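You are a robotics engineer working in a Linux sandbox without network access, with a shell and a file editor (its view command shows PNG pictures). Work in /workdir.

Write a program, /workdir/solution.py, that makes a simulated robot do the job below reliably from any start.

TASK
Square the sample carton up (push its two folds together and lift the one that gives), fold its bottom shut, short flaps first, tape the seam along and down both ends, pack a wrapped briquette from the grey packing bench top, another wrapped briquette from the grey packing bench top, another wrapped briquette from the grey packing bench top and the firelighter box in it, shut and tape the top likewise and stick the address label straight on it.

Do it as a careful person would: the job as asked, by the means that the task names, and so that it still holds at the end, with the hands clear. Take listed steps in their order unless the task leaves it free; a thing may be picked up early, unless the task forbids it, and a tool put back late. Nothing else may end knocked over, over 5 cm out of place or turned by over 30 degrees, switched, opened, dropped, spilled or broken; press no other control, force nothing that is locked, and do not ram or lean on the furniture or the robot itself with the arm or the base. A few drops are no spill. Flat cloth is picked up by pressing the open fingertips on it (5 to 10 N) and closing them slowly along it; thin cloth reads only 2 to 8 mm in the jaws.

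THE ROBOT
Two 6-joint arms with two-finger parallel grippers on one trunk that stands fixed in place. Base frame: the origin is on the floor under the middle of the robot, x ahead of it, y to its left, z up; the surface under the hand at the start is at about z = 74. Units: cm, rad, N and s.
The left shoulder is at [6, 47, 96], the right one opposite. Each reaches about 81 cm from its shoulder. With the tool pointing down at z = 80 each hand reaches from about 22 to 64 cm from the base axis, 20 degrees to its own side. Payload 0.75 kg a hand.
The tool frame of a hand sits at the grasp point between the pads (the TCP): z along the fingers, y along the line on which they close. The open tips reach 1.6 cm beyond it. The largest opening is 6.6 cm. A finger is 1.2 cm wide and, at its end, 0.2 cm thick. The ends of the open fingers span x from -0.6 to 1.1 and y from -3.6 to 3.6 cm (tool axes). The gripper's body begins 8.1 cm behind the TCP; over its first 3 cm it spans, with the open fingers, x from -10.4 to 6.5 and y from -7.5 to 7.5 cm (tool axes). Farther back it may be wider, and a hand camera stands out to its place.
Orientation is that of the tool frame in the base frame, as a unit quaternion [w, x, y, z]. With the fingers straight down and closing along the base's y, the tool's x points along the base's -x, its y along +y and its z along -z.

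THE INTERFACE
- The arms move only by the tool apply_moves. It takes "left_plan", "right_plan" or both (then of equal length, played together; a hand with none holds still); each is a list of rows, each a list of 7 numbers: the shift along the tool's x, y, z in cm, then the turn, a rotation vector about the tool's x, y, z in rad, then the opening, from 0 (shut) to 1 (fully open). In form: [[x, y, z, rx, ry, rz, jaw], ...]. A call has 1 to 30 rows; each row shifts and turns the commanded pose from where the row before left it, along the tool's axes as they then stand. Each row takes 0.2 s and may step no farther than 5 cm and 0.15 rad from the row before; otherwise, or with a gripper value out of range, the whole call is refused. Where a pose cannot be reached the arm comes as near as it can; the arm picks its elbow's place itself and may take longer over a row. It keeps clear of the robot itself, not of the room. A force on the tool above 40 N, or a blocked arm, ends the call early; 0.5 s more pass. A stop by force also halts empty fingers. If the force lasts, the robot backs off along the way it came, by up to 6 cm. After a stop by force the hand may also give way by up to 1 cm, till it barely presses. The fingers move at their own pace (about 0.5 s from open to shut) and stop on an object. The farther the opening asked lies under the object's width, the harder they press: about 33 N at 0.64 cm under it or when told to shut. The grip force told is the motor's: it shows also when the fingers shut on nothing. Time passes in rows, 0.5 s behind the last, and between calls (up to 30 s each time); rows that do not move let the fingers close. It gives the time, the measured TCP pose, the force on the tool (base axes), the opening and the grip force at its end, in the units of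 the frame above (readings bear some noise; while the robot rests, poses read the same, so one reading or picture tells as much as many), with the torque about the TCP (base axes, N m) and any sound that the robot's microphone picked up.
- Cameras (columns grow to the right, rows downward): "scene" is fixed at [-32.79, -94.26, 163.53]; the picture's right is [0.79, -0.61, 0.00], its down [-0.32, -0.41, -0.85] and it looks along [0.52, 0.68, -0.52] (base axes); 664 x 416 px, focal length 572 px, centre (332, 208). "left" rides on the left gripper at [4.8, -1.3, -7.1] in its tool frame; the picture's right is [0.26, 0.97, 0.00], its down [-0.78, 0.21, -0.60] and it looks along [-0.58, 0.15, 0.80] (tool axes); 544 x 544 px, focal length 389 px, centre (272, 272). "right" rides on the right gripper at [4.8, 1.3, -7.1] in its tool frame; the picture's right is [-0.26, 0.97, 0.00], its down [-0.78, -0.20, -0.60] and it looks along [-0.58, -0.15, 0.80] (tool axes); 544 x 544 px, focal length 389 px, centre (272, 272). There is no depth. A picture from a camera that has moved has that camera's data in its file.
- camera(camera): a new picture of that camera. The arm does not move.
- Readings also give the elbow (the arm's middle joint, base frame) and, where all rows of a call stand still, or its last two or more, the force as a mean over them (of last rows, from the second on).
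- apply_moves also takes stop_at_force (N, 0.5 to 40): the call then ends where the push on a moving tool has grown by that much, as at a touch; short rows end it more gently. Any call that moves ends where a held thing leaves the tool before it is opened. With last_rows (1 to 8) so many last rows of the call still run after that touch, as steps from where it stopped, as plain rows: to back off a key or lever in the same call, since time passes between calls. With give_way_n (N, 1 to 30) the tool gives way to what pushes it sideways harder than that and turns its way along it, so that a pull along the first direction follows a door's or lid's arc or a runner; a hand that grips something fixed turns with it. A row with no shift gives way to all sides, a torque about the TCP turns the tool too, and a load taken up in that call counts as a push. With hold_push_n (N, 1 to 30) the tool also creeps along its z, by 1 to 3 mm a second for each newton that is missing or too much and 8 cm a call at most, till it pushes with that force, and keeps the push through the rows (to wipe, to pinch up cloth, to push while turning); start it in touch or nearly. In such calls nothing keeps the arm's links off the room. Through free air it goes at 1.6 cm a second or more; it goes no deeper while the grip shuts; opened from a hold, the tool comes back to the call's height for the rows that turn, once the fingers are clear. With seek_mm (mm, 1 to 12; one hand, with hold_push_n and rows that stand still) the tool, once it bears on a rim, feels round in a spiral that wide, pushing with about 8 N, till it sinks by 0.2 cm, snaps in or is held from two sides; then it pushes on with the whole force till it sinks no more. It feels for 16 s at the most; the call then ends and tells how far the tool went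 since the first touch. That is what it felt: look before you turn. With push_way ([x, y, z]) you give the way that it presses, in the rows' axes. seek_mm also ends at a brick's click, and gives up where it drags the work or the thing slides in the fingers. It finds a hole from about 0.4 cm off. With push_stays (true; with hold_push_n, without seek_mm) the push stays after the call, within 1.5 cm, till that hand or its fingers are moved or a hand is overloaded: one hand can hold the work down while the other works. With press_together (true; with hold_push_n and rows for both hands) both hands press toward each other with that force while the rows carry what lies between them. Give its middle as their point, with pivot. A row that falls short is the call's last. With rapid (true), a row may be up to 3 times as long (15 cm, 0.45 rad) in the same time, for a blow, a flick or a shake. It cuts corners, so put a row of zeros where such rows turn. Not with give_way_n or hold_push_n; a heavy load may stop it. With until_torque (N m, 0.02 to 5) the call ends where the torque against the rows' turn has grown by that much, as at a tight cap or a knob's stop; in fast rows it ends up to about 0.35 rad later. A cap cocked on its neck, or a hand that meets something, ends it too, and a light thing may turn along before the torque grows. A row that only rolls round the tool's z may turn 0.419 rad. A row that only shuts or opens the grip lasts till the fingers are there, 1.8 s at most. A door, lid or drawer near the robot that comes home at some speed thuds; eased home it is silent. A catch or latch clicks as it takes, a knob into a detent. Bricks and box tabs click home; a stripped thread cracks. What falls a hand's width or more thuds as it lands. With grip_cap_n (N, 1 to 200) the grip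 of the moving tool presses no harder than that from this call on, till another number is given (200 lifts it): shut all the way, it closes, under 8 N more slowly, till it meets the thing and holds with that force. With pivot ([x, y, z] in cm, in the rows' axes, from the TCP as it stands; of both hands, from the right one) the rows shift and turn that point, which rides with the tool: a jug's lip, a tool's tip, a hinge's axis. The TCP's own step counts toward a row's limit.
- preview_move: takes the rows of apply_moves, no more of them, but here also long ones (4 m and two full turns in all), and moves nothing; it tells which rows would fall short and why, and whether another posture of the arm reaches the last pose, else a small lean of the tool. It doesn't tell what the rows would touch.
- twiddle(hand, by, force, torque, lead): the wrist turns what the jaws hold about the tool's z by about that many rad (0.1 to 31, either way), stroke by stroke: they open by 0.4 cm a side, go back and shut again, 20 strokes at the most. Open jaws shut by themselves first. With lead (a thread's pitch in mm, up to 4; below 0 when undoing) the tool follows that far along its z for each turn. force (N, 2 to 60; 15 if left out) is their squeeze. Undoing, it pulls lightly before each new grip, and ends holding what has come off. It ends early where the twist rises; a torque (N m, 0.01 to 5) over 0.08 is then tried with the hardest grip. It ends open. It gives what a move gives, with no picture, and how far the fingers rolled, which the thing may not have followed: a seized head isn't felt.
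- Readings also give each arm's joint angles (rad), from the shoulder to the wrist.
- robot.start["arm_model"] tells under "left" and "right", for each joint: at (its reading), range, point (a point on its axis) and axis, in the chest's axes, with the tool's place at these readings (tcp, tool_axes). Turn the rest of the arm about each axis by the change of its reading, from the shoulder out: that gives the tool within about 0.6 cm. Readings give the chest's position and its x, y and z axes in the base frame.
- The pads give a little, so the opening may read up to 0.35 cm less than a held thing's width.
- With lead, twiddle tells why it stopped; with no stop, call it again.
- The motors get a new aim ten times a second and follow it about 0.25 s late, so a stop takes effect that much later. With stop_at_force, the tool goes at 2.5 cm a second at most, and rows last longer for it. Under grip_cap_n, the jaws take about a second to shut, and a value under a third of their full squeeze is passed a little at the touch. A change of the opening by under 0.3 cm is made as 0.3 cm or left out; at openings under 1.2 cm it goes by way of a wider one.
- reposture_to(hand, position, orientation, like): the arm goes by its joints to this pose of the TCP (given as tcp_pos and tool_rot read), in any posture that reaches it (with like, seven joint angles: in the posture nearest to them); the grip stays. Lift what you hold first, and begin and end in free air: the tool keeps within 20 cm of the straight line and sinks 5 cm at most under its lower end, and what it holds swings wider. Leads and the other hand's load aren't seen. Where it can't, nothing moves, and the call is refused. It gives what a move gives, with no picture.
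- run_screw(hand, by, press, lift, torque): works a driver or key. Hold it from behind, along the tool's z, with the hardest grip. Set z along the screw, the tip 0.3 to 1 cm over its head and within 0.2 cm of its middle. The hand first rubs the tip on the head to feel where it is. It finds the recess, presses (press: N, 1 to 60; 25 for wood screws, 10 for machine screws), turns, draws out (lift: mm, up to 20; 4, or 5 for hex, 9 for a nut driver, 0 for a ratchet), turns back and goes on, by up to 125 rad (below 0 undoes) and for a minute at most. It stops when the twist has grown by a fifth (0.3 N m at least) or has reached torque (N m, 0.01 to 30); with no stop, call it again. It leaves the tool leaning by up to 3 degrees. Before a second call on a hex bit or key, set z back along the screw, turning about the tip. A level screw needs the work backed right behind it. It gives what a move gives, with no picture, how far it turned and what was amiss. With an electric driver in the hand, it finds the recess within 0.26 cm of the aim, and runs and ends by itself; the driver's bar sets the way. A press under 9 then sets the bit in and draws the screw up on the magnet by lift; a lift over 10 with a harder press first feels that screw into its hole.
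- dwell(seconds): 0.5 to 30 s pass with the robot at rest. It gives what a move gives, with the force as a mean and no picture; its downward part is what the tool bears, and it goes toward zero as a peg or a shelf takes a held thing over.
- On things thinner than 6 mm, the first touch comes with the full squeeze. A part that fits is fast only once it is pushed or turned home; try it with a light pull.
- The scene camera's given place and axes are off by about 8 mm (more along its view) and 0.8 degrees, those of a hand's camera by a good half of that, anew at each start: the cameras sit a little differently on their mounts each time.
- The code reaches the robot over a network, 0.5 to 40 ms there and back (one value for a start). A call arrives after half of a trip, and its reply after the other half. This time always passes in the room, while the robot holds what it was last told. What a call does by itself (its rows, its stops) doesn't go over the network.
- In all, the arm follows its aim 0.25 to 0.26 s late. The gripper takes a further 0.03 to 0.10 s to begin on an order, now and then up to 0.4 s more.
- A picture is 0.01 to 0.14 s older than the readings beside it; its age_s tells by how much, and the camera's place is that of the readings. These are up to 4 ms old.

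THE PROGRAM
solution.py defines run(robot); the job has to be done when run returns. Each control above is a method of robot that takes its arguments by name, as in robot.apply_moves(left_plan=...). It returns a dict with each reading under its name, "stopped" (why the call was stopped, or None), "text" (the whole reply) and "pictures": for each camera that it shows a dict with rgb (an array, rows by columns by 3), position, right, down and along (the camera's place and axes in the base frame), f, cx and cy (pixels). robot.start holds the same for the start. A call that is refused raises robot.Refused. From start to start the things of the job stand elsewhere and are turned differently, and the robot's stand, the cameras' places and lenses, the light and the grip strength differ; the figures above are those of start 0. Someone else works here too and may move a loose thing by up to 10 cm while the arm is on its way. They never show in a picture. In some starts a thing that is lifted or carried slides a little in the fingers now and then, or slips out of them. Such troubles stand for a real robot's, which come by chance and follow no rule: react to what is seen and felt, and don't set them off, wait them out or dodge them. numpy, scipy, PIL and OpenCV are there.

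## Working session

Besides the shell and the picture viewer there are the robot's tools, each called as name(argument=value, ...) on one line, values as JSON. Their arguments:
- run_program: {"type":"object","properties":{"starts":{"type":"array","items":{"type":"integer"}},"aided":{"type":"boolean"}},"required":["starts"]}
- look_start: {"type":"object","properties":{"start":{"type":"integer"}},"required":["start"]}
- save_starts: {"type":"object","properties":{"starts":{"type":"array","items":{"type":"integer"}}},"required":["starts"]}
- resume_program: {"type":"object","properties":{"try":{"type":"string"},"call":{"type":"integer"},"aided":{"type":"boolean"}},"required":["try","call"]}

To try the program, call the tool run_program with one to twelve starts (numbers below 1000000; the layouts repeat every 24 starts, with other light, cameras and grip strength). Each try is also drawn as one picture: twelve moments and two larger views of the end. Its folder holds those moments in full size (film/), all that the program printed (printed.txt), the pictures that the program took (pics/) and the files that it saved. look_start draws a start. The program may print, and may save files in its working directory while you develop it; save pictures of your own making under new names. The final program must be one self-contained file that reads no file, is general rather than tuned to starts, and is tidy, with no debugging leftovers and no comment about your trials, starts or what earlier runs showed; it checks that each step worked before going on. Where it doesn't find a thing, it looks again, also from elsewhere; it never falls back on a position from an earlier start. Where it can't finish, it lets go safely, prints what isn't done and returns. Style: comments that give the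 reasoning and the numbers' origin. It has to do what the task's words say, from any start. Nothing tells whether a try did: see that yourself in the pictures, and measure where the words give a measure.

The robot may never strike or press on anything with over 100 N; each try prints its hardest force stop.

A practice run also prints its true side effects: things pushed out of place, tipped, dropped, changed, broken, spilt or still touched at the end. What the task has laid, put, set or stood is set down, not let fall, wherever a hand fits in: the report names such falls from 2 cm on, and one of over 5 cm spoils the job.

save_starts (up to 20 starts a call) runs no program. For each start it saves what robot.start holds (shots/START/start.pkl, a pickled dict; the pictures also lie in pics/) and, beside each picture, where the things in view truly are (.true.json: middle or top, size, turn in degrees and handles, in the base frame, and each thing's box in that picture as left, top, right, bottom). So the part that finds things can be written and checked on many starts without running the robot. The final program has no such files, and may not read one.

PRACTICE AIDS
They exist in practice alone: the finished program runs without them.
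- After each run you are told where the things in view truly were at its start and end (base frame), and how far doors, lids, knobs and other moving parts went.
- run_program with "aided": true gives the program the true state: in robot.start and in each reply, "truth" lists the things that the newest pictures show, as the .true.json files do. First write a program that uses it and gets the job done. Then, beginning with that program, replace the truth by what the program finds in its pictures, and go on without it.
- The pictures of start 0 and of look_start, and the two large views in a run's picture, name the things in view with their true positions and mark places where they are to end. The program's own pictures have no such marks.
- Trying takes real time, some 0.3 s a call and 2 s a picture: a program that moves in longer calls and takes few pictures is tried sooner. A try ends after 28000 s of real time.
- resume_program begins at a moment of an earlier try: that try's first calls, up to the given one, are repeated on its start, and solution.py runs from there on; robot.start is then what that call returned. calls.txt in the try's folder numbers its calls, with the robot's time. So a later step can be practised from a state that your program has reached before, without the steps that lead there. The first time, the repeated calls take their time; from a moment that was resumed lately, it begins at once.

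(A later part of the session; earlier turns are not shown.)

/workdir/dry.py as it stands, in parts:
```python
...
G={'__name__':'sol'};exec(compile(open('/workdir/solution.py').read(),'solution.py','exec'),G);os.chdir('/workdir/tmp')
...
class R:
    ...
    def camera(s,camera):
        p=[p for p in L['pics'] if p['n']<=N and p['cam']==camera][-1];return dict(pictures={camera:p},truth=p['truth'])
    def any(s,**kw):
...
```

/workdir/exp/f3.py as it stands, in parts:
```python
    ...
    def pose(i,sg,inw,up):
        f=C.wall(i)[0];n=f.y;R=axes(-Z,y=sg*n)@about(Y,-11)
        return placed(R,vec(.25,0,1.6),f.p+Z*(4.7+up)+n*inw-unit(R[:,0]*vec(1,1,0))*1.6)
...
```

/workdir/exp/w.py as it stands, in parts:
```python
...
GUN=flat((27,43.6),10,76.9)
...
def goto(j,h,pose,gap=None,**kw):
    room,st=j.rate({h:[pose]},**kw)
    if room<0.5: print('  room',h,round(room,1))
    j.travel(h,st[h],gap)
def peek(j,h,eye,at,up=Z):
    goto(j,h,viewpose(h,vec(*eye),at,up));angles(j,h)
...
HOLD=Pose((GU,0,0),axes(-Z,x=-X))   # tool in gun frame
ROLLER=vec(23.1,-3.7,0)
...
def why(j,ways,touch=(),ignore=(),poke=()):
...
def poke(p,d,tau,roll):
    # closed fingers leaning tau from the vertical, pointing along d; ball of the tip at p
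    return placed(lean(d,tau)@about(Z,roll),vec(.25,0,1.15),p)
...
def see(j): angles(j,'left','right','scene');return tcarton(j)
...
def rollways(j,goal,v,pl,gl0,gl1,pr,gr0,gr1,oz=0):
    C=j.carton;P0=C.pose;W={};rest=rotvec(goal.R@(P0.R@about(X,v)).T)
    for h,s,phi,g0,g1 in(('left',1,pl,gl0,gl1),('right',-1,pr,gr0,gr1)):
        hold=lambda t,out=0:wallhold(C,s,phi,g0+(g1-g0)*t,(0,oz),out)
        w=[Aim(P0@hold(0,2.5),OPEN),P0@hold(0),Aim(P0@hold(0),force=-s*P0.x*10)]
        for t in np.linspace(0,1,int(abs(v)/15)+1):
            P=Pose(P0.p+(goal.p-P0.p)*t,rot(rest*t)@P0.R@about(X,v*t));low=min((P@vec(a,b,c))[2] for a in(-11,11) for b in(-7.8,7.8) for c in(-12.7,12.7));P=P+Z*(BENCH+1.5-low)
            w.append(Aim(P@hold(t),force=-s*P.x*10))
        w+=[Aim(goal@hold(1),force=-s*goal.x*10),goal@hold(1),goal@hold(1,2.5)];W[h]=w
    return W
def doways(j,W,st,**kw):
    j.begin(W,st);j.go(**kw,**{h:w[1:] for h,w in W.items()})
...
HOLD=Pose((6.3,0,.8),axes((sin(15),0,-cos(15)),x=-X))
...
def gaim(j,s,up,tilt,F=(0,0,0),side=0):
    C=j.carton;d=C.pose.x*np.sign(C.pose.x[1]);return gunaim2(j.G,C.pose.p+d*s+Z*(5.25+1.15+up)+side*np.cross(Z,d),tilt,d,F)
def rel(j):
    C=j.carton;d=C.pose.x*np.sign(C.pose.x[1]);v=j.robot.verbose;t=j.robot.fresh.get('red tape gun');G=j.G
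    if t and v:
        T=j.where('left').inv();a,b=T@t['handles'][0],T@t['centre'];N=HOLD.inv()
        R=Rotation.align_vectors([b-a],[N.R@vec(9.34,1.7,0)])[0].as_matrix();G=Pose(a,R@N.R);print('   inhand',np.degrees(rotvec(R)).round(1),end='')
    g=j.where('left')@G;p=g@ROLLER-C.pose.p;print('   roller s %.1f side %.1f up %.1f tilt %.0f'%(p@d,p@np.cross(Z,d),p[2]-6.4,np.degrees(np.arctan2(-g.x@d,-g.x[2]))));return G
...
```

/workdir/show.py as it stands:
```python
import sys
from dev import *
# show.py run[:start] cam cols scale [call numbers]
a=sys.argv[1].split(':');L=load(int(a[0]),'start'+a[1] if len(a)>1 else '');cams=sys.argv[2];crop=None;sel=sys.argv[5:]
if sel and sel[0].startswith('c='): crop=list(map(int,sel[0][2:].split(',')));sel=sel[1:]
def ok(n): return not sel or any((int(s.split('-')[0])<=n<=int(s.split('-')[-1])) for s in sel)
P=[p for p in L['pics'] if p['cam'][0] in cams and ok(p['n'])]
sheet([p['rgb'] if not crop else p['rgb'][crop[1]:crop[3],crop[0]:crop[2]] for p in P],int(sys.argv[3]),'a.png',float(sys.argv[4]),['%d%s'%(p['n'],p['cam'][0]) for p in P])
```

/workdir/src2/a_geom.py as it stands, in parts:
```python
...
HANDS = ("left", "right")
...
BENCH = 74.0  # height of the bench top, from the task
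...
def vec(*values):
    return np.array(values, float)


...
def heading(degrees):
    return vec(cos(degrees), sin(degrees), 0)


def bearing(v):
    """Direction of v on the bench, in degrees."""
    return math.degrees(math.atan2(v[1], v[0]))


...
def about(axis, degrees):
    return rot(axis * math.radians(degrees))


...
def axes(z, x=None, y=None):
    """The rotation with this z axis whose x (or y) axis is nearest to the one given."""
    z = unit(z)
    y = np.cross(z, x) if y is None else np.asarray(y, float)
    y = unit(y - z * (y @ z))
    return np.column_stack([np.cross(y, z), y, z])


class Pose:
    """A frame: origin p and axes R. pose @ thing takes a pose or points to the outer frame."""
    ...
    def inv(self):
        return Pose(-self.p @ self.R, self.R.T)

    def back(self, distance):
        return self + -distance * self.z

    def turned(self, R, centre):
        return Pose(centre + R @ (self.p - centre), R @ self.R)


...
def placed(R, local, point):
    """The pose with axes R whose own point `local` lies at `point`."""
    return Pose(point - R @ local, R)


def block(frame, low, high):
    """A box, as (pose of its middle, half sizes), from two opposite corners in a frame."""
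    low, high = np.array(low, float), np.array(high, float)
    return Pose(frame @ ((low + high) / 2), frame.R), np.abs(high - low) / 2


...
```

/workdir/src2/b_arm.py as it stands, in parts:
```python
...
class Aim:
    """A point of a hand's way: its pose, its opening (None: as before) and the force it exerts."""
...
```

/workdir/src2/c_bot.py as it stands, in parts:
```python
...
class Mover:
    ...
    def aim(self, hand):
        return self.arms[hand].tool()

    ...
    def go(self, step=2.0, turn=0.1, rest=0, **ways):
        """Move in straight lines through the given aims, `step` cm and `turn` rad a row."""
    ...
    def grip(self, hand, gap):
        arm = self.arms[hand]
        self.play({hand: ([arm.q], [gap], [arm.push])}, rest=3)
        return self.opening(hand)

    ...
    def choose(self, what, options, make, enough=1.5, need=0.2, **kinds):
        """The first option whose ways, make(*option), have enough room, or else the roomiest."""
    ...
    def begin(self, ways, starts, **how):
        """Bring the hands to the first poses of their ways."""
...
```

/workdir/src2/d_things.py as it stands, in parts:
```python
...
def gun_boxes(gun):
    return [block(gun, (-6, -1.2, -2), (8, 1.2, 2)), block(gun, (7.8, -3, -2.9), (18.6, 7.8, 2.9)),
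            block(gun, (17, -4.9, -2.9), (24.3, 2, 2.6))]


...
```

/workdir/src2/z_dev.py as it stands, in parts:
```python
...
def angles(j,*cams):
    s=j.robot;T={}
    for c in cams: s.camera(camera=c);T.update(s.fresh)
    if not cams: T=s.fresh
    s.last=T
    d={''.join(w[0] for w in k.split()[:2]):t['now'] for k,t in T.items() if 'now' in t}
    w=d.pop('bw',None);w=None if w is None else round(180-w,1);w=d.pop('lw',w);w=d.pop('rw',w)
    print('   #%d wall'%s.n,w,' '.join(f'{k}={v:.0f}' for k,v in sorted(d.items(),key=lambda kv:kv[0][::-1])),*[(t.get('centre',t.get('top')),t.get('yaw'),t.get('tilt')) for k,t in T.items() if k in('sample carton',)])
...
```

View /workdir/tmp/a.png

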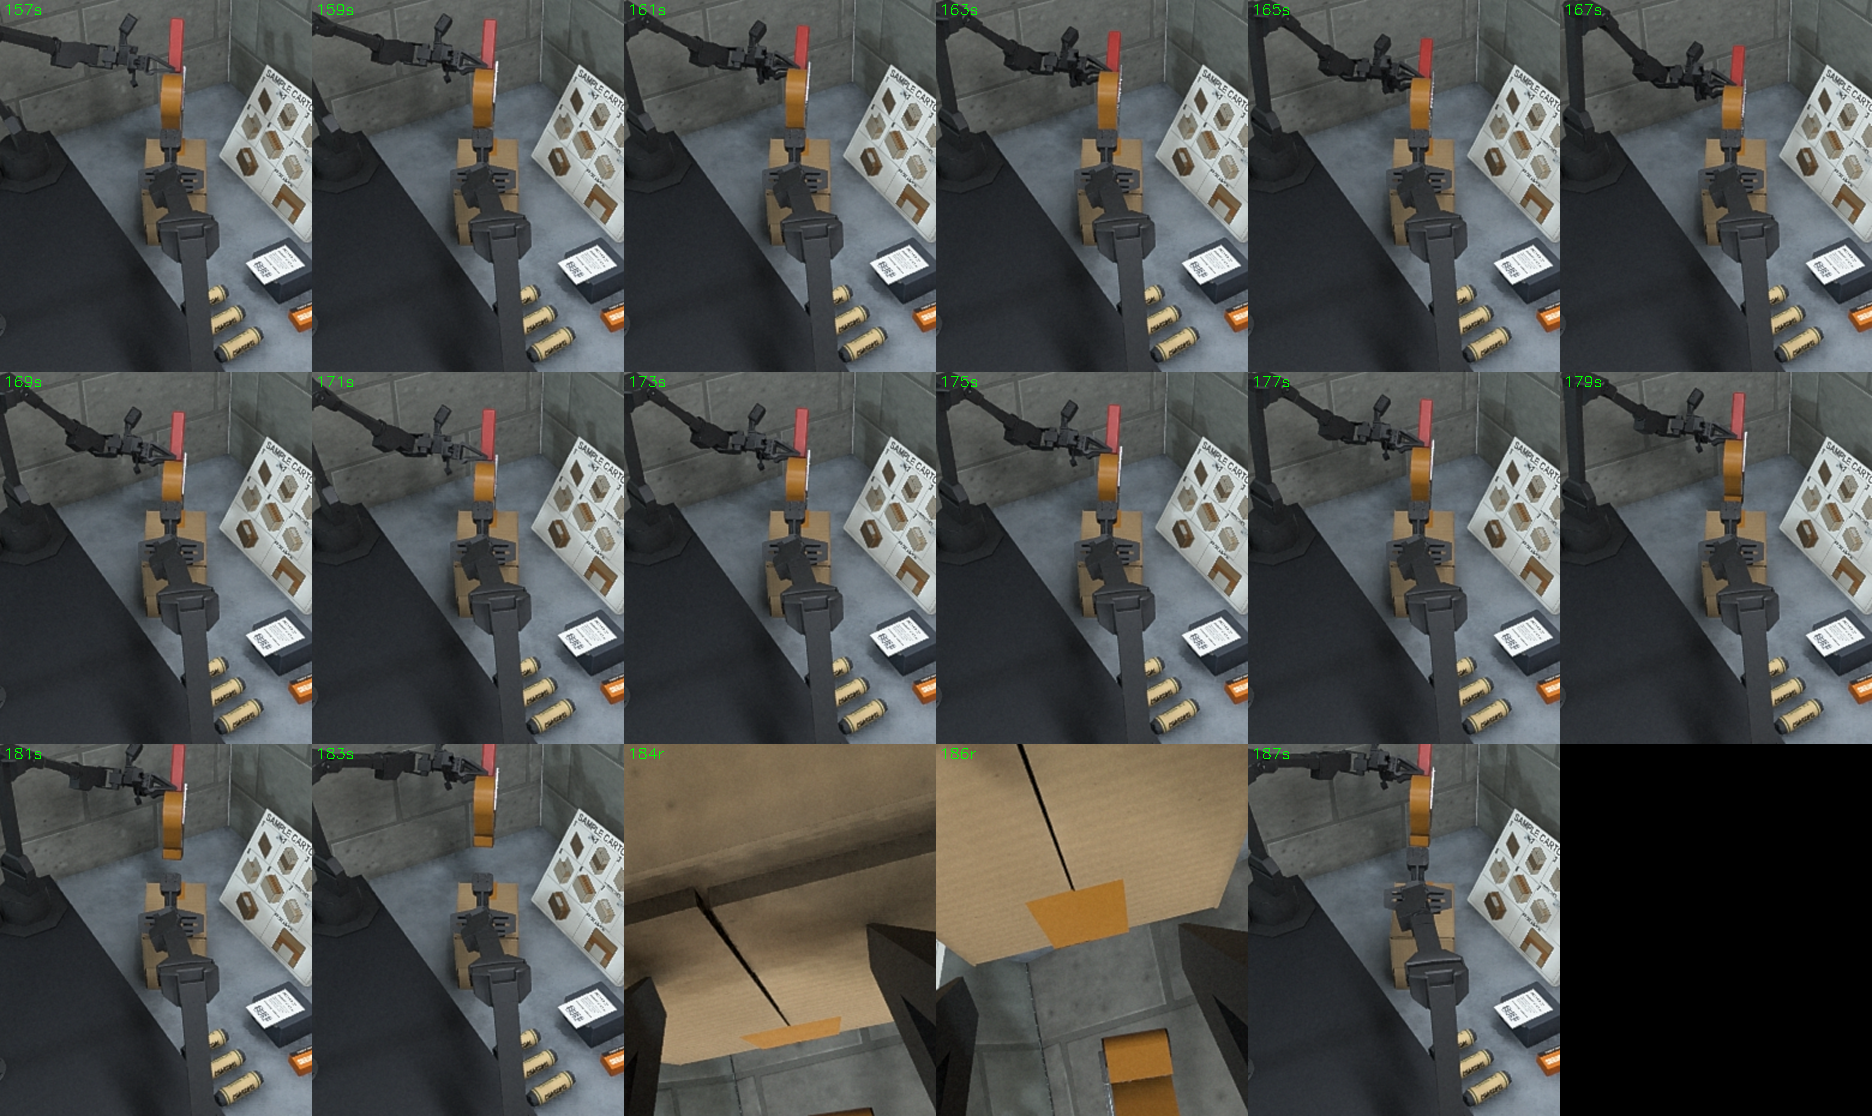

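```bash
cd /workdir; cat >> exp/w.py <<'E'
def sidehold(j):
    C=j.carton;d=C.pose.x*np.sign(C.pose.x[1]);top=Pose(C.pose.p+Z*5.25,axes(Z,x=d))
    j.world['lane']=[block(top,(-24,-3.5,-6),(20,3.5,32))]
    def mk(s,b,tau,roll):
        at=lambda up,F=0:Aim(poke(top@vec(s,-6.2,.5+up),heading(bearing(d)+b),tau,roll),0,-F*Z)
        return {'right':[at(3),at(0),at(0,15)]}
    o,W,st=j.choose('side',[(s,b,t,r) for s in(-4,-7) for b in(60,45,30) for t in(40,50) for r in(0,45,-45,90,-90)],mk,enough=.6,touch=('carton',),need=-9);print(o);why(j,W,touch=('carton',))
    del j.world['lane'];doways(j,W,st,step=.7)
E
cat > exp/t7.py <<'E'
def main(j):
    C=see(j);d=C.pose.x;angles(j,'right');j.G=rel(j)
    sidehold(j)
    j.go(left=[gaim(j,10,5,15),gaim(j,-15,5,-10),gaim(j,-15,-6.6,-20)]);angles(j,'scene');j.G=rel(j)
    for a in ((-12.45,-6.6,-20),(-12.45,-6.6,-20,3*d),(-12.45,-4,-20,3*d+Z),(-12.45,-1.15,-20,2*d+Z),(-12.1,-.3,-15,d-Z),(-11.2,0,-10,-3*Z),(-8,0,0,-4*Z),(-3,0,10,-4*Z),(3,0,20,-4*Z),
      (11.3,0,30,-4*Z),(12.4,-.2,45,-3*Z),(13,-1.2,55,-2*Z-d*1),(12.5,-2.2,62,-3*d),(12.45,-6.4,62,-4*d),(12.45,-6.4,56,-4*d),(12.45,-6.4,50,-3*d),(12.45,-6.4,44,-3*d),(12.45,-6.4,38,-2*d),(16,-6.4,45),(18,6,45)):
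        j.go(left=gaim(j,*a),step=.7);
        if a[0]<4: j.robot.camera(camera='scene');rel(j)
    j.go(right=[j.aim('right'),j.aim('right')+Z*4]);see(j)
    peek(j,'right',(24,-4,104),(33,14,90))
E
time ./go exp/t7.py 43 187 | tail -2
```

```text
      ~~~~~~~~~~~~~~~~~~~~~~~~~~~~~~~~~~~~~~~~~~~~~~~~~~~~~~~~^^^^
IndexError: list index out of range
real	0m0.814s
user	0m0.726s
sys	0m0.129s
```

resume_program(try="runs/043_start18", call=187, aided=true)

```text
start 18: the program ran to its end; ended at 291 s after 44 calls; force stops 0; side effects: order gun is still touched; picture: runs/044_start18/film.png
truly, at the start (base frame, cm): wrapped briquette middle [27.0, -18.9, 75.9], turned 2.0 degrees; sample carton inside top [30.0, 21.5, 81.8], turned -90.0 degrees; wrapped briquette middle [27.0, -26.3, 75.9], turned 4.0 degrees; wrapped briquette middle [27.0, -11.5, 75.9], turned 0.0 degrees; firelighter box middle [46.0, -27.4, 75.5], turned 174.0 degrees; address label middle [44.5, -14.5, 81.5], turned -90.0 degrees; sample carton left wall middle [34.5, 25.0, 74.8], turned to 2.0 degrees (shut 90.0, open 0.0); sample carton left top flap middle [43.0, 25.0, 74.8], turned to 0.0 degrees (shut 90.0, open 0.0); sample carton front top flap middle [43.4, 21.5, 74.2], turned to 0.0 degrees (shut 90.0, open 0.0); sample carton back wall middle [34.5, 6.5, 75.1], turned to 178.0 degrees (shut 90.0, open 0.0); sample carton back top flap middle [43.4, 6.5, 75.1], turned to 0.0 degrees (shut 90.0, open 0.0); sample carton left bottom flap middle [26.0, 25.0, 74.8], turned to 0.0 degrees (shut 90.0, open 0.0); sample carton front bottom flap middle [25.6, 21.5, 74.2], turned to 0.0 degrees (shut 90.0, open 0.0); sample carton right wall middle [34.5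, 3.0, 74.4], turned to 2.0 degrees (shut 90.0, open 0.0); sample carton back bottom flap middle [25.6, 6.5, 75.1], turned to 0.0 degrees (shut 90.0, open 0.0); label feeder middle [47.1, -14.5, 77.7], turned -90.0 degrees
truly, at the end (base frame, cm): sample carton middle [29.7, 22.7, 86.6], turned -120.0 degrees; wrapped briquette middle [27.0, -18.9, 75.9], turned 2.0 degrees; sample carton inside top [36.3, 18.8, 91.1], turned -120.0 degrees; wrapped briquette middle [27.0, -26.3, 75.9], turned 4.0 degrees; wrapped briquette middle [27.0, -11.5, 75.9], turned 0.0 degrees; firelighter box middle [46.0, -27.4, 75.5], turned 174.0 degrees; address label middle [44.5, -14.5, 81.5], turned -90.0 degrees; red tape gun middle [48.0, 39.2, 112.0], turned -122.0 degrees; sample carton right wall middle [30.7, 9.1, 86.6], turned to 89.2 degrees (shut 90.0, open 0.0); sample carton right bottom flap middle [32.6, 12.4, 91.2], turned to 92.0 degrees (shut 90.0, open 0.0); sample carton back bottom flap middle [39.6, 16.7, 91.7], turned to 90.4 degrees (shut 90.0, open 0.0); sample carton right top flap middle [30.6, 9.1, 78.2], turned to -0.0 degrees (shut 90.0, open 0.0); sample carton front bottom flap middle [33.0, 20.8, 91.7], turned to 90.3 degrees (shut 90.0, open 0.0); sample carton back wall middle [42.9, 14.8, 86.6], turned to 90.8 degrees (shut 90.0, open 0.0); sample carton back top flap middle [42.8, 14.8, 77.8], turned to 1.1 degrees (shut 90.0, open 0.0); sample carton front top flap middle [29.8, 22.7, 77.8], turned to 0.8 degrees (shut 90.0, open 0.0)
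truly, parts that move: sample carton left wall turns from 90 (shut) to 0 (open) degrees: 2 at the start, 2 to 89.3 on the way, 89.2 at the end; sample carton left top flap turns from 90 (shut) to 0 (open) degrees: 0 at the start, 0 to 0 on the way, 0 at the end; sample carton front top flap turns from 90 (shut) to 0 (open) degrees: 0 at the start, 0 to 0.8 on the way, 0.8 at the end; sample carton back wall turns from 90 (shut) to 0 (open) degrees: 178 at the start, 90.7 to 178 on the way, 90.8 at the end; sample carton back top flap turns from 90 (shut) to 0 (open) degrees: 0 at the start, 0 to 1.1 on the way, 1.1 at the end; sample carton left bottom flap turns from 90 (shut) to 0 (open) degrees: 0 at the start, 0 to 93.2 on the way, 91.4 at the end; sample carton front bottom flap turns from 90 (shut) to 0 (open) degrees: 0 at the start, 0 to 90.5 on the way, 90.3 at the end; sample carton right wall turns from 90 (shut) to 0 (open) degrees: 2 at the start, 2 to 89.3 on the way, 89.2 at the end
5] d [-0.2  0.1 -0.3] r0.5 F [-1. -7. -6.] g 2.16  
   inhand [-0.3 -1.5  0.5]   roller s -12.3 side 0.5 up -6.9 tilt -20
#201 l [ 24.    0.6 104.1] d [-0.1  0.1 -0.4] r0.9 F [-2. -2. -8.] g 2.16  
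   inhand [-0.3 -1.6 -0.4]   roller s -12.4 side 0.3 up -4.5 tilt -20
#203 l [ 24.    0.6 107. ] d [-0.1  0.1 -0.4] r0.8 F [-0. -2. -7.] g 2.16  
   inhand [-0.3 -1.7 -0.3]   roller s -12.4 side 0.4 up -1.6 tilt -20
#205 l [ 24.9   2.1 108.6] d [-0.2  0.  -0.5] r0.7 F [-0. -6. -5.] g 2.16  
   inhand [-0.4 -2.1  0.1]   roller s -12.2 side 0.3 up -0.9 tilt -15
#207 l [ 26.1   4.  109.5] d [-0.5 -0.2 -0.6] r1.3 F [-0. -6. -4.] g 2.16  
   inhand [-0.4 -2.  -0.2]   roller s -12.1 side 0.5 up -0.7 tilt -8
#209 l [ 29.2   9.4 110.4] d [-1.4 -0.8 -0.3] r4.8 F [-2. -9. -2.] g 2.2  {'heard': 'rip'}
   inhand [-0.1 -1.5 -3.4]   roller s -12.0 side 1.2 up -0.7 tilt 8
#211 l [ 33.3  16.3 110.8] d [-0.3 -0.   0.3] r1.1 F [ 1. -5.  1.] g 2.32  {'heard': 'rip'}
   inhand [ 0.  -1.8 -6.4]   roller s -5.7 side 0.3 up 0.3 tilt 18
#213 l [ 37.9  24.1 110.6] d [-0.3 -0.1 -0.1] r0.5 F [ 4. -4. -0.] g 2.28  {'heard': 'rip, rip'}
   inhand [ 0.1 -1.4 -6.3]   roller s 0.5 side 0.6 up 0.2 tilt 27
#215 l [ 43.7  33.9 109.9] d [-0.3 -0.  -0.3] r0.8 F [-2.  0. -1.] g 2.24  {'heard': 'rip, rip'}
#216 l [ 46.3  38.5 107.7] d [-0.2 -0.1 -0.3] r0.5 F [-4. -1. -2.] g 2.2  
#217 l [ 47.9  41.1 104.8] d [-0.3 -0.2  0.1] r1.5 F [-3. -1.  0.] g 2.2  {'heard': 'rip'}
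#218 l [ 48.4  41.9 102.2] d [-0.3 -0.6  0.3] r3.5 F [2. 0. 0.] g 2.2  
#219 l [48.4 41.9 98. ] d [-0.2 -0.5  0.6] r9.6 F [1. 2. 6.] g 2.4  {'heard': 'rip'}
#220 l [47.7 40.8 99.4] d [-0.1 -0.5  0.8] r10.0 F [3. 2. 2.] g 2.4  {'heard': 'rip'}
#221 l [ 47.   39.6 100.6] d [-0.1 -0.2  0.9] r10.1 F [3. 2. 3.] g 2.48  
#222 l [ 46.2  38.3 101.6] d [-0.2 -0.3  1.1] r10.4 F [4. 1. 4.] g 2.48  
#223 l [ 45.4  36.9 102.6] d [0.  0.1 1.3] r10.4 F [4. 2. 6.] g 2.56  {'heard': 'rip'}
#224 l [ 48.2  41.6 101.5] d [-0.  -0.1  0.9] r6.7 F [-3. -2.  6.] g 2.64  {'heard': 'rip'}
#225 l [ 49.2  43.3 113.9] d [-0.1 -0.  -0.2] r0.6 F [ 0. -0. -7.] g 2.2  
#226 r [39.8 11.5 97.3] d [ 0.  -0.3 -0.4] r0.5 F [ 0.  1. -2.] g 0.0  
   #229 wall 89.2 bb=90 fb=90 lb=91 rb=92 bt=1 rt=-0 ([29.7, 22.7, 86.6], -120.0, 90)
   carton [36.3  18.74 86.63] x 59.6 z [ 0. -0. -1.] 89.2 [90. 91. 90. 92.] [ 1.  0.  1. -0.]
#230 r [26.5  1.4 97.7] d [-0.  -0.1 -0.5] r0.5 F [3. 6. 0.] g 0.0  
   #231 wall 89.2 bb=90 fb=90 rb=92 bt=1 ft=1 rt=-0 ([29.7, 22.7, 86.6], -120.0, 90)
```

```bash
cd /workdir; head -22 runs/044_start18/printed.txt; ./py show.py 44 rs 6 1.2 c=170,70,430,380 192-300
```

```text
   #190 wall 89.3 bb=90 fb=90 lb=93 rb=93 rt=-0 ([29.7, 22.7, 86.6], -120.0, 90)
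   carton [36.29 18.74 86.62] x 59.5 z [-0. -0. -1.] 89.3 [90. 93. 90. 93.] [ 1.  0.  1. -0.]
   #191 wall 89.3 bb=90 fb=90 lb=93 rb=93 rt=-0 ([29.7, 22.7, 86.6], -120.0, 90)
   inhand [-0.6 -2.4  2.3]   roller s 20.7 side 1.1 up 5.4 tilt 42
(-4, 45, 50, 0)
right n=8 joint2 row0 2.7; lane row2 s17 1.6;
#192 r [39.8 11.5 96.3] d [ 0.  -0.2  0.6] r0.4 F [-4. -7. -1.] g 0.0  
#193 r [39.8 11.5 93.3] d [ 0.  -0.2  0.1] r0.5 F [ 3.  4. 19.] g 0.0  
#194 l [ 30.1  10.7 114.8] d [-0.2  0.  -0.1] r0.6 F [-1.  4. -4.] g 2.16  
#195 l [ 22.9  -1.5 101.4] d [-0.2  0.1  0.3] r0.3 F [ 1. -1. -2.] g 2.16  
   #196 wall 89.3 bb=90 fb=90 lb=92 rb=93 rt=-0 ([29.7, 22.7, 86.6], -120.0, 90)
   inhand [-0.4 -2.1  0.6]   roller s -15.3 side 0.3 up -6.7 tilt -19
#197 l [ 24.    0.6 101.5] d [-0.3  0.  -0.4] r0.6 F [-0. -5. -6.] g 2.16  
   inhand [-0.4 -2.   0.8]   roller s -12.4 side 0.4 up -6.9 tilt -21
#199 l [ 24.    0.6 101.5] d [-0.2  0.1 -0.3] r0.5 F [-1. -7. -6.] g 2.16  
   inhand [-0.3 -1.5  0.5]   roller s -12.3 side 0.5 up -6.9 tilt -20
#201 l [ 24.    0.6 104.1] d [-0.1  0.1 -0.4] r0.9 F [-2. -2. -8.] g 2.16  
   inhand [-0.3 -1.6 -0.4]   roller s -12.4 side 0.3 up -4.5 tilt -20
#203 l [ 24.    0.6 107. ] d [-0.1  0.1 -0.4] r0.8 F [-0. -2. -7.] g 2.16  
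   inhand [-0.3 -1.7 -0.3]   roller s -12.4 side 0.4 up -1.6 tilt -20
#205 l [ 24.9   2.1 108.6] d [-0.2  0.  -0.5] r0.7 F [-0. -6. -5.] g 2.16  
   inhand [-0.4 -2.1  0.1]   roller s -12.2 side 0.3 up -0.9 tilt -15
```

View /workdir/tmp/a.png

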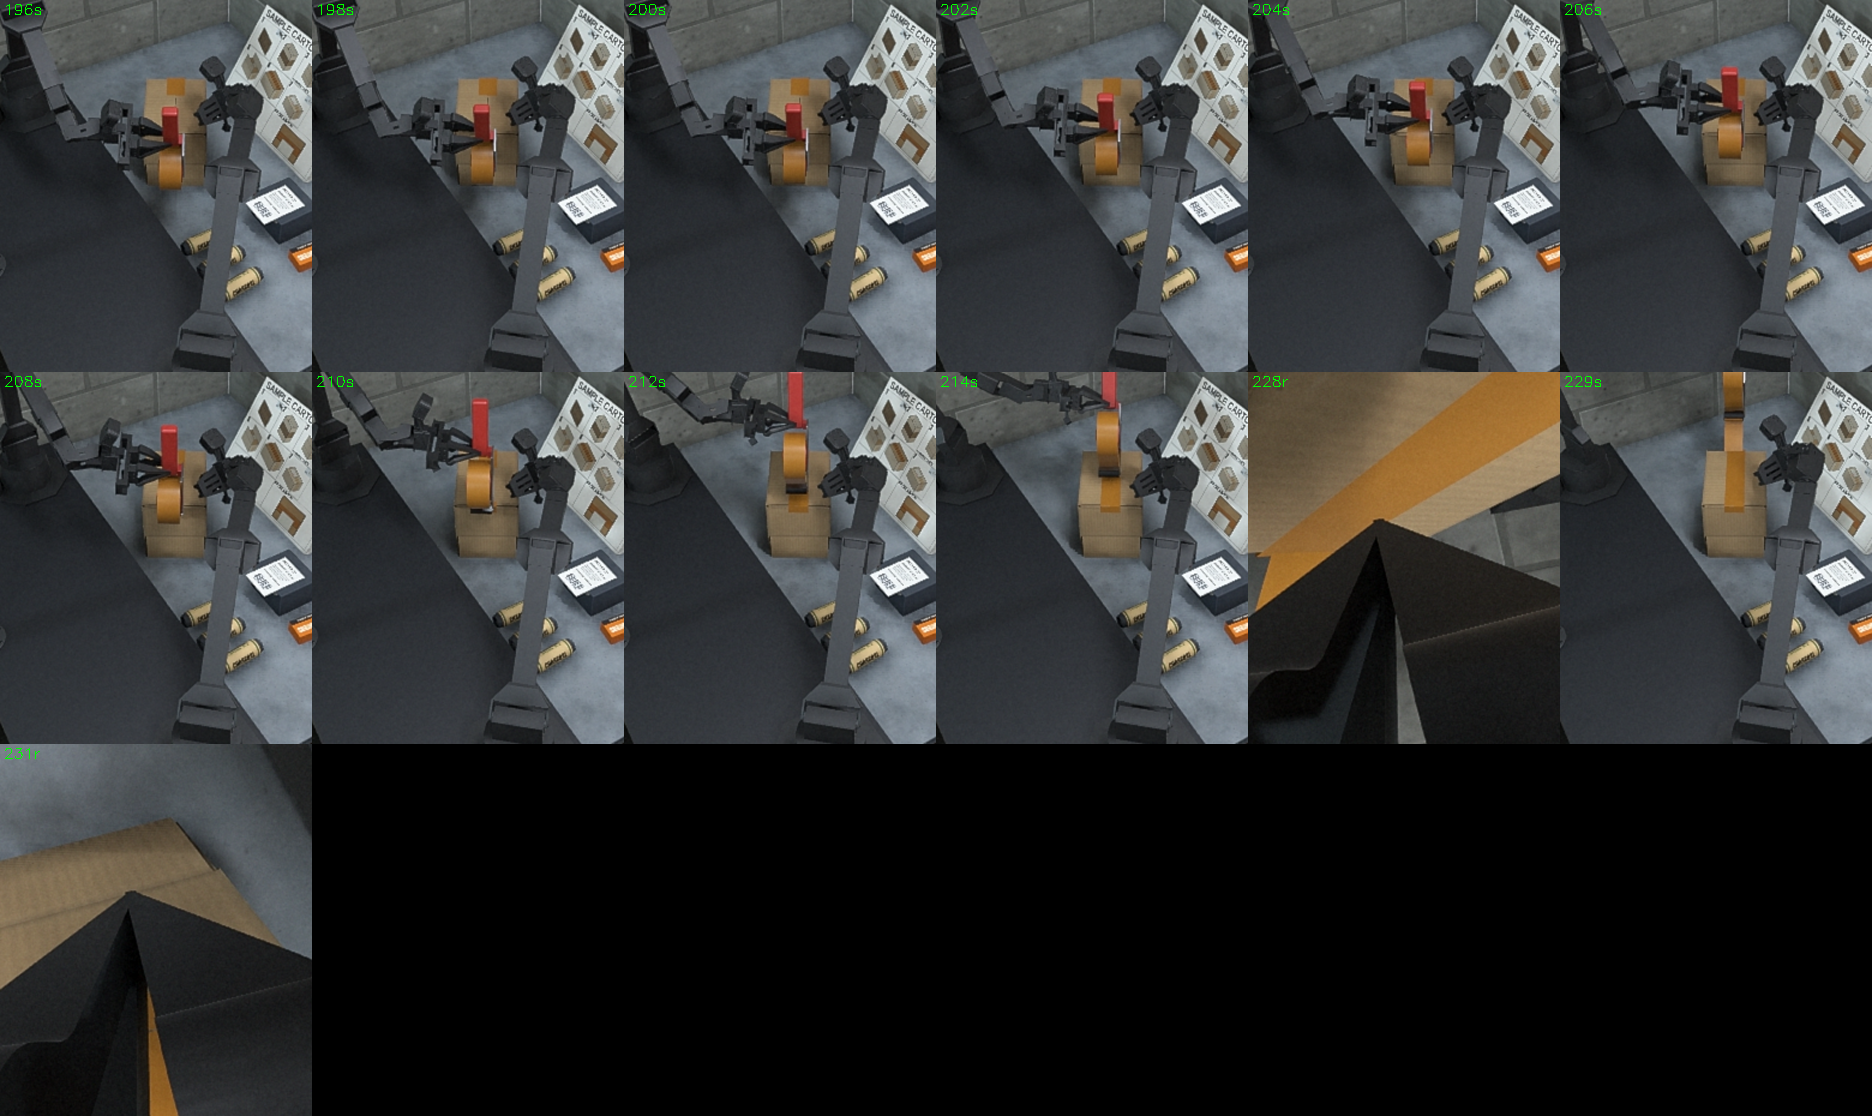

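```bash
cd /workdir; cat >> exp/w.py <<'E'
def gunaim2(G,c,tilt,d,F=(0,0,0)):
    w=-np.cross(d,Z);R=about(w,tilt)@axes(w,x=-Z);T=placed(R,ROLLER,c)@G.inv()
    a=Aim(T,0,np.array(F,float),G@ROLLER);a.push+=Aim(T,0,3.5*Z,G@vec(11.5,1,0)).push
    a.pose=T.turned(about(w,3.5*(a.push[3:]@w)/100),T.p);return a
E
cat > exp/t7.py <<'E'
def main(j):
    C=j.carton;d=C.pose.x;angles(j,'scene');j.G=rel(j);t=-35;D=2.5
    for a in ((-15,-7.2,t),(-12.45,-7.2,t),(-12.45,-7.2,t,4.5*d),(-12.45,-5.5,t,4.5*d+Z),(-12.45,-5.5,t,6.5*d+Z),(-12.45,-3.5,t,6.5*d+D*Z),(-12.45,-1.7,t,6*d+D*Z),(-12.6,-1.7,t,D*Z),(-12.8,.8,-20,D*Z),(-10.3,.8,-10,d*D),(-10.3,0,-10,d*D),(-10.3,0,-10,d*D-8*Z),(-3,0,-10,d*D-8*Z),(10.5,0,-10,d*D-8*Z),
      (10.5,0,-10,d*D),(13.5,.5,30,d*D),(13.5,.3,62,d*D),(13.3,-2.2,64,-D*Z),(12.45,-2.2,64,-D*Z),(12.45,-2.2,64,-D*Z-6*d),(12.45,-7,64,-6*d-D*Z),(12.45,-7,56,-5*d),(12.45,-7,50,-4*d),(12.45,-7,44,-3*d),(12.45,-7,38,-2*d),(16,-7,45),(18,6,45)):
        j.go(left=gaim(j,*a),step=.7);j.robot.camera(camera='scene');rel(j)
    j.go(right=[j.aim('right'),j.aim('right')+Z*4]);see(j)
E
sed -i "s/p=\[p for p in L\['pics'\] if p\['n'\]<=N and p\['cam'\]==camera\]\[-1\]/p=([p for p in L['pics'] if p['n']<=N and p['cam']==camera] or L['pics'])[-1]/" dry.py
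time ./go exp/t7.py 44 196 | tail -2
```

```text
   carton [36.3  18.74 86.61] x 59.6 z [-0. -0. -1.] 89.3 [90. 92. 90. 93.] [ 1.  0.  1. -0.]
dry ok 255
real	0m0.993s
user	0m0.889s
sys	0m0.128s
```

resume_program(try="runs/044_start18", call=196, aided=true)

```text
start 18: the program ran to its end; ended at 300 s after 59 calls; force stops 0; side effects: order gun is still touched; picture: runs/045_start18/film.png
truly, at the start (base frame, cm): wrapped briquette middle [27.0, -18.9, 75.9], turned 2.0 degrees; sample carton inside top [30.0, 21.5, 81.8], turned -90.0 degrees; wrapped briquette middle [27.0, -26.3, 75.9], turned 4.0 degrees; wrapped briquette middle [27.0, -11.5, 75.9], turned 0.0 degrees; firelighter box middle [46.0, -27.4, 75.5], turned 174.0 degrees; address label middle [44.5, -14.5, 81.5], turned -90.0 degrees; sample carton left wall middle [34.5, 25.0, 74.8], turned to 2.0 degrees (shut 90.0, open 0.0); sample carton left top flap middle [43.0, 25.0, 74.8], turned to 0.0 degrees (shut 90.0, open 0.0); sample carton front top flap middle [43.4, 21.5, 74.2], turned to 0.0 degrees (shut 90.0, open 0.0); sample carton back wall middle [34.5, 6.5, 75.1], turned to 178.0 degrees (shut 90.0, open 0.0); sample carton back top flap middle [43.4, 6.5, 75.1], turned to 0.0 degrees (shut 90.0, open 0.0); sample carton left bottom flap middle [26.0, 25.0, 74.8], turned to 0.0 degrees (shut 90.0, open 0.0); sample carton front bottom flap middle [25.6, 21.5, 74.2], turned to 0.0 degrees (shut 90.0, open 0.0); sample carton right wall middle [34.5, 3.0, 74.4], turned to 2.0 degrees (shut 90.0, open 0.0); sample carton back bottom flap middle [25.6, 6.5, 75.1], turned to 0.0 degrees (shut 90.0, open 0.0); label feeder middle [47.1, -14.5, 77.7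], turned -90.0 degrees
truly, at the end (base frame, cm): sample carton middle [29.3, 22.5, 86.6], turned -119.0 degrees; wrapped briquette middle [27.0, -18.9, 75.9], turned 2.0 degrees; sample carton inside top [36.0, 18.8, 91.1], turned -119.0 degrees; wrapped briquette middle [27.0, -26.3, 75.9], turned 4.0 degrees; wrapped briquette middle [27.0, -11.5, 75.9], turned 0.0 degrees; firelighter box middle [46.0, -27.4, 75.5], turned 174.0 degrees; address label middle [44.5, -14.5, 81.5], turned -90.0 degrees; red tape gun middle [48.1, 39.2, 112.0], turned -120.0 degrees; sample carton back bottom flap middle [39.3, 16.8, 91.7], turned to 90.4 degrees (shut 90.0, open 0.0); sample carton right bottom flap middle [32.5, 12.2, 91.2], turned to 91.4 degrees (shut 90.0, open 0.0); sample carton back wall middle [42.7, 14.9, 86.6], turned to 90.8 degrees (shut 90.0, open 0.0); sample carton front bottom flap middle [32.6, 20.6, 91.7], turned to 90.3 degrees (shut 90.0, open 0.0); sample carton right wall middle [30.6, 8.9, 86.6], turned to 89.2 degrees (shut 90.0, open 0.0); sample carton back top flap middle [42.6, 15.0, 77.8], turned to 1.4 degrees (shut 90.0, open 0.0); sample carton left wall middle [41.4, 28.5, 86.6], turned to 89.2 degrees (shut 90.0, open 0.0); sample carton right top flap middle [30.6, 8.9, 78.2], turned to -0.0 degrees (shut 90.0, open 0.0)
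truly, parts that move: sample carton left wall turns from 90 (shut) to 0 (open) degrees: 2 at the start, 2 to 89.3 on the way, 89.2 at the end; sample carton left top flap turns from 90 (shut) to 0 (open) degrees: 0 at the start, 0 to 0 on the way, 0 at the end; sample carton front top flap turns from 90 (shut) to 0 (open) degrees: 0 at the start, 0 to 0 on the way, 0 at the end; sample carton back wall turns from 90 (shut) to 0 (open) degrees: 178 at the start, 90.7 to 178 on the way, 90.8 at the end; sample carton back top flap turns from 90 (shut) to 0 (open) degrees: 0 at the start, 0 to 1.4 on the way, 1.4 at the end; sample carton left bottom flap turns from 90 (shut) to 0 (open) degrees: 0 at the start, 0 to 93.2 on the way, 90.9 at the end; sample carton front bottom flap turns from 90 (shut) to 0 (open) degrees: 0 at the start, 0 to 90.5 on the way, 90.3 at the end; sample carton right wall turns from 90 (shut) to 0 (open) degrees: 2 at the start, 2 to 89.3 on the way, 89.2 at the end

#222 l [ 30.2  11.1 109.3] d [0.1 0.4 0.1] r3.1 F [ 1. -5.  6.] g 2.2  {'heard': 'rip, rip'}
   inhand [-0.5 -1.9  2.7]   roller s -1.6 side 0.2 up 0.5 tilt -14
#224 l [ 37.   22.7 109.2] d [ 0.2  1.  -0.8] r3.7 F [ 3. -1. -0.] g 2.2  {'heard': 'rip, rip, rip, rip'}
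   inhand [-0.5 -1.8  2.5]   roller s 12.5 side 0.9 up -0.5 tilt -14
#226 l [ 37.   22.7 109.2] d [ 0.1  0.8 -0.8] r3.2 F [ 0.  1. -6.] g 2.2  
   inhand [-0.4 -1.5  1.6]   roller s 12.5 side 1.0 up -0.5 tilt -14
#228 l [ 44.7  35.7 110.2] d [-0.1  0.7 -0.2] r2.8 F [-3. -1. -5.] g 2.16  
   inhand [-0.4 -1.7  1.3]   roller s 14.9 side 0.6 up -0.0 tilt 26
#230 l [ 48.7  42.6 104.7] d [-0.   0.8  0.2] r2.2 F [-3. -2. -3.] g 2.16  
   inhand [-0.4 -2.   1.6]   roller s 14.5 side 0.3 up -0.0 tilt 59
#232 l [ 48.8  42.8 101.7] d [-0.2  0.1 -0.3] r2.0 F [ 0. -1. -2.] g 2.16  
   inhand [-0.5 -2.5  1.2]   roller s 13.5 side 0.3 up -2.9 tilt 62
#234 l [ 48.4  42.  101.7] d [-0.2  0.4 -0.5] r2.6 F [ 4.  3. -6.] g 2.16  
   inhand [-0.4 -1.8  1.1]   roller s 13.0 side 0.5 up -3.2 tilt 61
#236 l [ 48.4  42.  101.7] d [-0.4  0.1 -0.4] r2.6 F [ 3.  6. -4.] g 2.24  {'heard': 'rip'}
   inhand [-0.6 -2.2  4.1]   roller s 12.8 side 0.5 up -3.4 tilt 60
#238 l [48.4 42.  96.9] d [-0.3  0.  -0.2] r1.5 F [ 3.  6. -2.] g 2.28  {'heard': 'rip'}
   inhand [-0.8 -2.6  5.6]   roller s 12.9 side 0.3 up -8.0 tilt 60
#240 l [47.6 40.6 98.7] d [-0.2 -0.1 -0.3] r0.3 F [ 6.  6. -7.] g 2.36  
   inhand [-0.8 -2.   8.1]   roller s 12.9 side 0.3 up -8.0 tilt 52
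#242 l [46.9 39.4 99.9] d [-0.3 -0.2 -0.2] r0.5 F [ 4.  4. -7.] g 2.32  
   inhand [-0.7 -1.6  7.8]   roller s 12.8 side 0.4 up -7.8 tilt 46
#244 l [ 46.1  38.1 101. ] d [-0.2  0.  -0.1] r1.1 F [ 6.  3. -5.] g 2.36  {'heard': 'snap'}
   inhand [-0.7 -1.6  7.5]   roller s 12.8 side 0.4 up -7.6 tilt 41
#246 l [ 45.3  36.7 101.8] d [-0.   0.4  0.1] r1.1 F [ 5.  4. -4.] g 2.36  
   inhand [-0.8 -2.   8.6]   roller s 13.9 side 0.2 up -7.6 tilt 33
#248 l [ 48.   41.4 100.8] d [-0.2 -0.  -0.1] r0.8 F [-3. -1. -3.] g 2.36  
   inhand [-0.8 -1.8  8.2]   roller s 17.5 side 0.4 up -8.2 tilt 38
#250 l [ 49.   43.1 113.8] d [-0.1 -0.1 -0.2] r0.4 F [ 1.  1. -7.] g 2.36  
   inhand [-0.8 -2.2  8.3]   roller s 19.3 side 0.1 up 4.8 tilt 38
#252 r [39.8 11.5 97.3] d [ 0.1 -0.2 -0.2] r0.2 F [-0. -1. -2.] g 0.0  
   #255 wall 89.2 bb=90 fb=90 lb=91 rb=91 bt=1 rt=-0 ([29.3, 22.5, 86.6], -119.0, 90)
   carton [35.99 18.7  86.63] x 61.2 z [ 0. -0. -1.] 89.2 [90. 91. 90. 91.] [ 1.  0.  1. -0.]
```

```bash
cd /workdir; head -28 runs/045_start18/printed.txt; ./py show.py 45 s 6 2 c=260,100,380,240 203-225
```

```text
   #197 wall 89.3 bb=90 fb=90 lb=92 rb=93 rt=-0 ([29.7, 22.7, 86.6], -120.0, 90)
   inhand [-0.4 -1.8  1.5]   roller s -15.2 side 0.4 up -6.4 tilt -19
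#198 l [20.9 -4.6 97.8] d [-0.1  0.2  0.1] r0.3 F [-0.  3. -3.] g 2.16  
   inhand [-0.3 -1.5  0.7]   roller s -15.0 side 0.3 up -7.2 tilt -35
#200 l [22.2 -2.4 97.7] d [-0.1 -0.1 -0.5] r0.7 F [-1. -5. -6.] g 2.16  
   inhand [-0.4 -1.8  0.8]   roller s -12.5 side 0.2 up -7.6 tilt -35
#202 l [22.2 -2.4 97.7] d [-0.1 -0.  -0.5] r0.4 F [-3. -7. -5.] g 2.16  
   inhand [-0.3 -1.8 -0.3]   roller s -12.5 side 0.1 up -7.6 tilt -36
#204 l [22.2 -2.4 99.4] d [-0.   0.2 -0.3] r0.8 F [-2. -5. -7.] g 2.16  
   inhand [-0.3 -2.  -1.9]   roller s -12.6 side 0.3 up -6.1 tilt -34
#206 l [22.2 -2.4 99.4] d [-0.   0.2 -0.3] r0.6 F [-4. -4. -7.] g 2.2  
   inhand [-0.2 -2.  -3.4]   roller s -12.5 side 0.3 up -6.1 tilt -34
#208 l [ 22.2  -2.4 101.4] d [-0.   0.2 -0.2] r1.2 F [-2. -4. -8.] g 2.24  {'heard': 'rip'}
   inhand [-0.1 -1.9 -5.3]   roller s -12.5 side 0.2 up -4.1 tilt -34
#210 l [ 22.2  -2.4 103.2] d [ 0.   0.2 -0.2] r1.8 F [-3. -6. -8.] g 2.28  {'heard': 'rip'}
   inhand [-0.  -1.7 -5.2]   roller s -12.5 side 0.3 up -2.2 tilt -34
#212 l [ 22.1  -2.6 103.2] d [ 0.   0.1 -0.1] r2.3 F [ 0. -1. -6.] g 2.24  
   inhand [-0.2 -2.  -3.7]   roller s -12.7 side 0.0 up -2.1 tilt -34
#214 l [ 23.8   0.3 108.7] d [-0.2 -0.1  0. ] r1.8 F [ 0. -6. -6.] g 2.16  
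   inhand [-0.2 -1.7 -1.7]   roller s -13.2 side 0.1 up 0.6 tilt -20
#216 l [ 26.5   4.8 110.1] d [ 0.5  0.3 -0.4] r3.3 F [-0. -5. -5.] g 2.16  
   inhand [-0.3 -2.1 -1.4]   roller s -9.3 side -0.2 up 0.4 tilt -12
#218 l [ 26.5   4.8 109.3] d [0.4 0.3 0.3] r3.5 F [ 0. -1.  1.] g 2.16  
   inhand [-0.2 -1.5 -0.9]   roller s -9.1 side -0.2 up 0.5 tilt -13
#220 l [ 26.5   4.8 109.3] d [0.5 0.4 0.1] r4.1 F [ 1. -4.  8.] g 2.16  {'heard': 'rip'}
   inhand [-0.3 -1.3  0.9]   roller s -8.9 side -0.0 up 0.4 tilt -13
#222 l [ 30.2  11.1 109.3] d [0.1 0.4 0.1] r3.1 F [ 1. -5.  6.] g 2.2  {'heard': 'rip, rip'}
   inhand [-0.5 -1.9  2.7]   roller s -1.6 side 0.2 up 0.5 tilt -14
```

View /workdir/tmp/a.png

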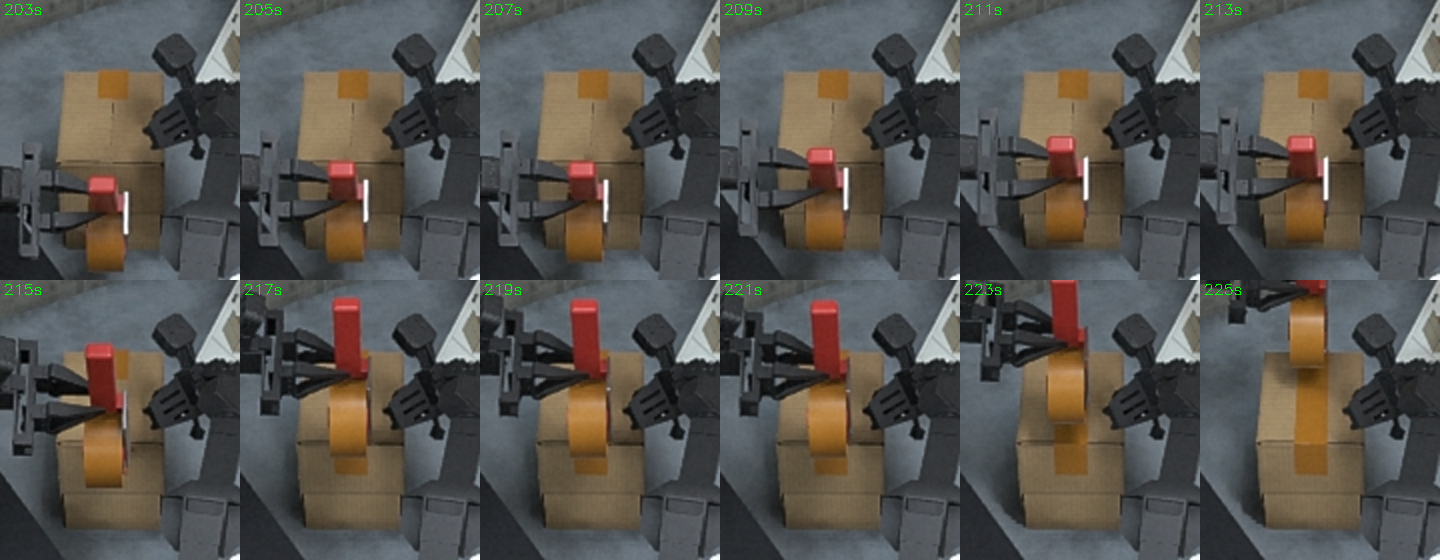

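```bash
cd /workdir; cat > exp/u1.py <<'E'
def main(j):
    C=j.carton;g=GUN@HOLD
    goto(j,'left',g+Z*8);j.go(left=g+.2*Z,step=1.5);j.grip('left',5.5);j.arms['left'].load=np.zeros((0,4));j.go(left=g+Z*8);j.world['gun']=gun_boxes(GUN)
    j.go(right=j.aim('right').back(6));C=see(j)
    goal=Pose((*C.pose.p[:2],79.25),axes(Z,x=C.pose.x));best=None
    def mk(v,pl,g0,g1,pr,g2,g3): return rollways(j,goal,v,pl,g0,g1,pr,g2,g3)
    o,W,st=j.choose('flip',[(v,pl,g0,g1,pr,g0,g1) for g0 in(-10,0) for g1 in(30,20) for v in(180,-180) for pl in(0,20,-20) for pr in(0,20,-20)],mk,ignore=('carton',),need=-9,enough=1);print(o);why(j,W,ignore=('carton',))
    j.begin(W,st)
    for a,b in((1,3),(3,7),(7,10),(10,13),(13,16),(16,17),(17,19)):
        j.go(step=1,**{h:W[h][a:b] for h in HANDS});angles(j,'scene');print(j.arms['left'].q,j.arms['right'].q)
    see(j)
E
python3 - <<'E'
s=open('exp/w.py').read()
s=s.replace("for b in(-7.8,7.8) for c in(-12.7,12.7));P=P+Z*(BENCH+1.5-low)","for b in(-7.8,7.8) for c in(-12.7 if C.flaps[-1][0]<80 else -5.3,12.7));P=P+Z*max(BENCH+1.5-low,(abs(v)>100)*(88-P.p[2]-14*max(0,t-.5)))")
open('exp/w.py','w').write(s)
E
time ./go exp/u1.py 45 255 | tail -14
```

```text
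   carton [35.99 18.7  86.63] x 61.2 z [ 0. -0. -1.] 89.2 [90. 91. 90. 91.] [ 1.  0.  1. -0.]
(-180, -20, 0, 30, -20, 0, 30)
left n=39 joint5 row32 1.1; bench row0 s19 0.3; gun row0 s21 -0.7;
right n=39 joint5 row0 7.0; bench row2 s18 0.3; robot row38 s17 -0.9; goods row0 s21 1.0;
apart [2, 0, 6] 21.5
[-0.01  0.91  1.57  1.16  1.86  0.21] [ 1.19  0.8   1.86  0.17 -1.09  2.7 ]
[ 0.01  0.87  1.51  1.15  2.01 -0.49] [ 1.14  0.71  1.89 -0.02 -1.09  2.  ]
[ 0.05  0.9   1.39  1.    1.99 -1.26] [ 1.07  0.69  1.88 -0.27 -0.93  1.36]
[ 0.05  0.81  1.51  0.88  1.73 -2.06] [ 1.11  0.65  1.85 -0.19 -0.58  0.57]
[ 0.    0.69  1.83  1.04  1.33 -2.97] [ 1.28  0.72  1.75  0.81 -0.51 -0.95]
[ 0.    0.73  1.82  1.05  1.31 -3.  ] [ 1.28  0.77  1.74  0.77 -0.54 -0.9 ]
[-0.05  0.76  1.77  1.01  1.35 -2.99] [ 1.29  0.72  1.85  0.72 -0.59 -0.83]
   carton [35.99 18.7  86.63] x 61.2 z [ 0. -0. -1.] 89.2 [90. 91. 90. 91.] [ 1.  0.  1. -0.]
dry ok 285
real	0m2.424s
user	0m2.319s
sys	0m0.144s
```

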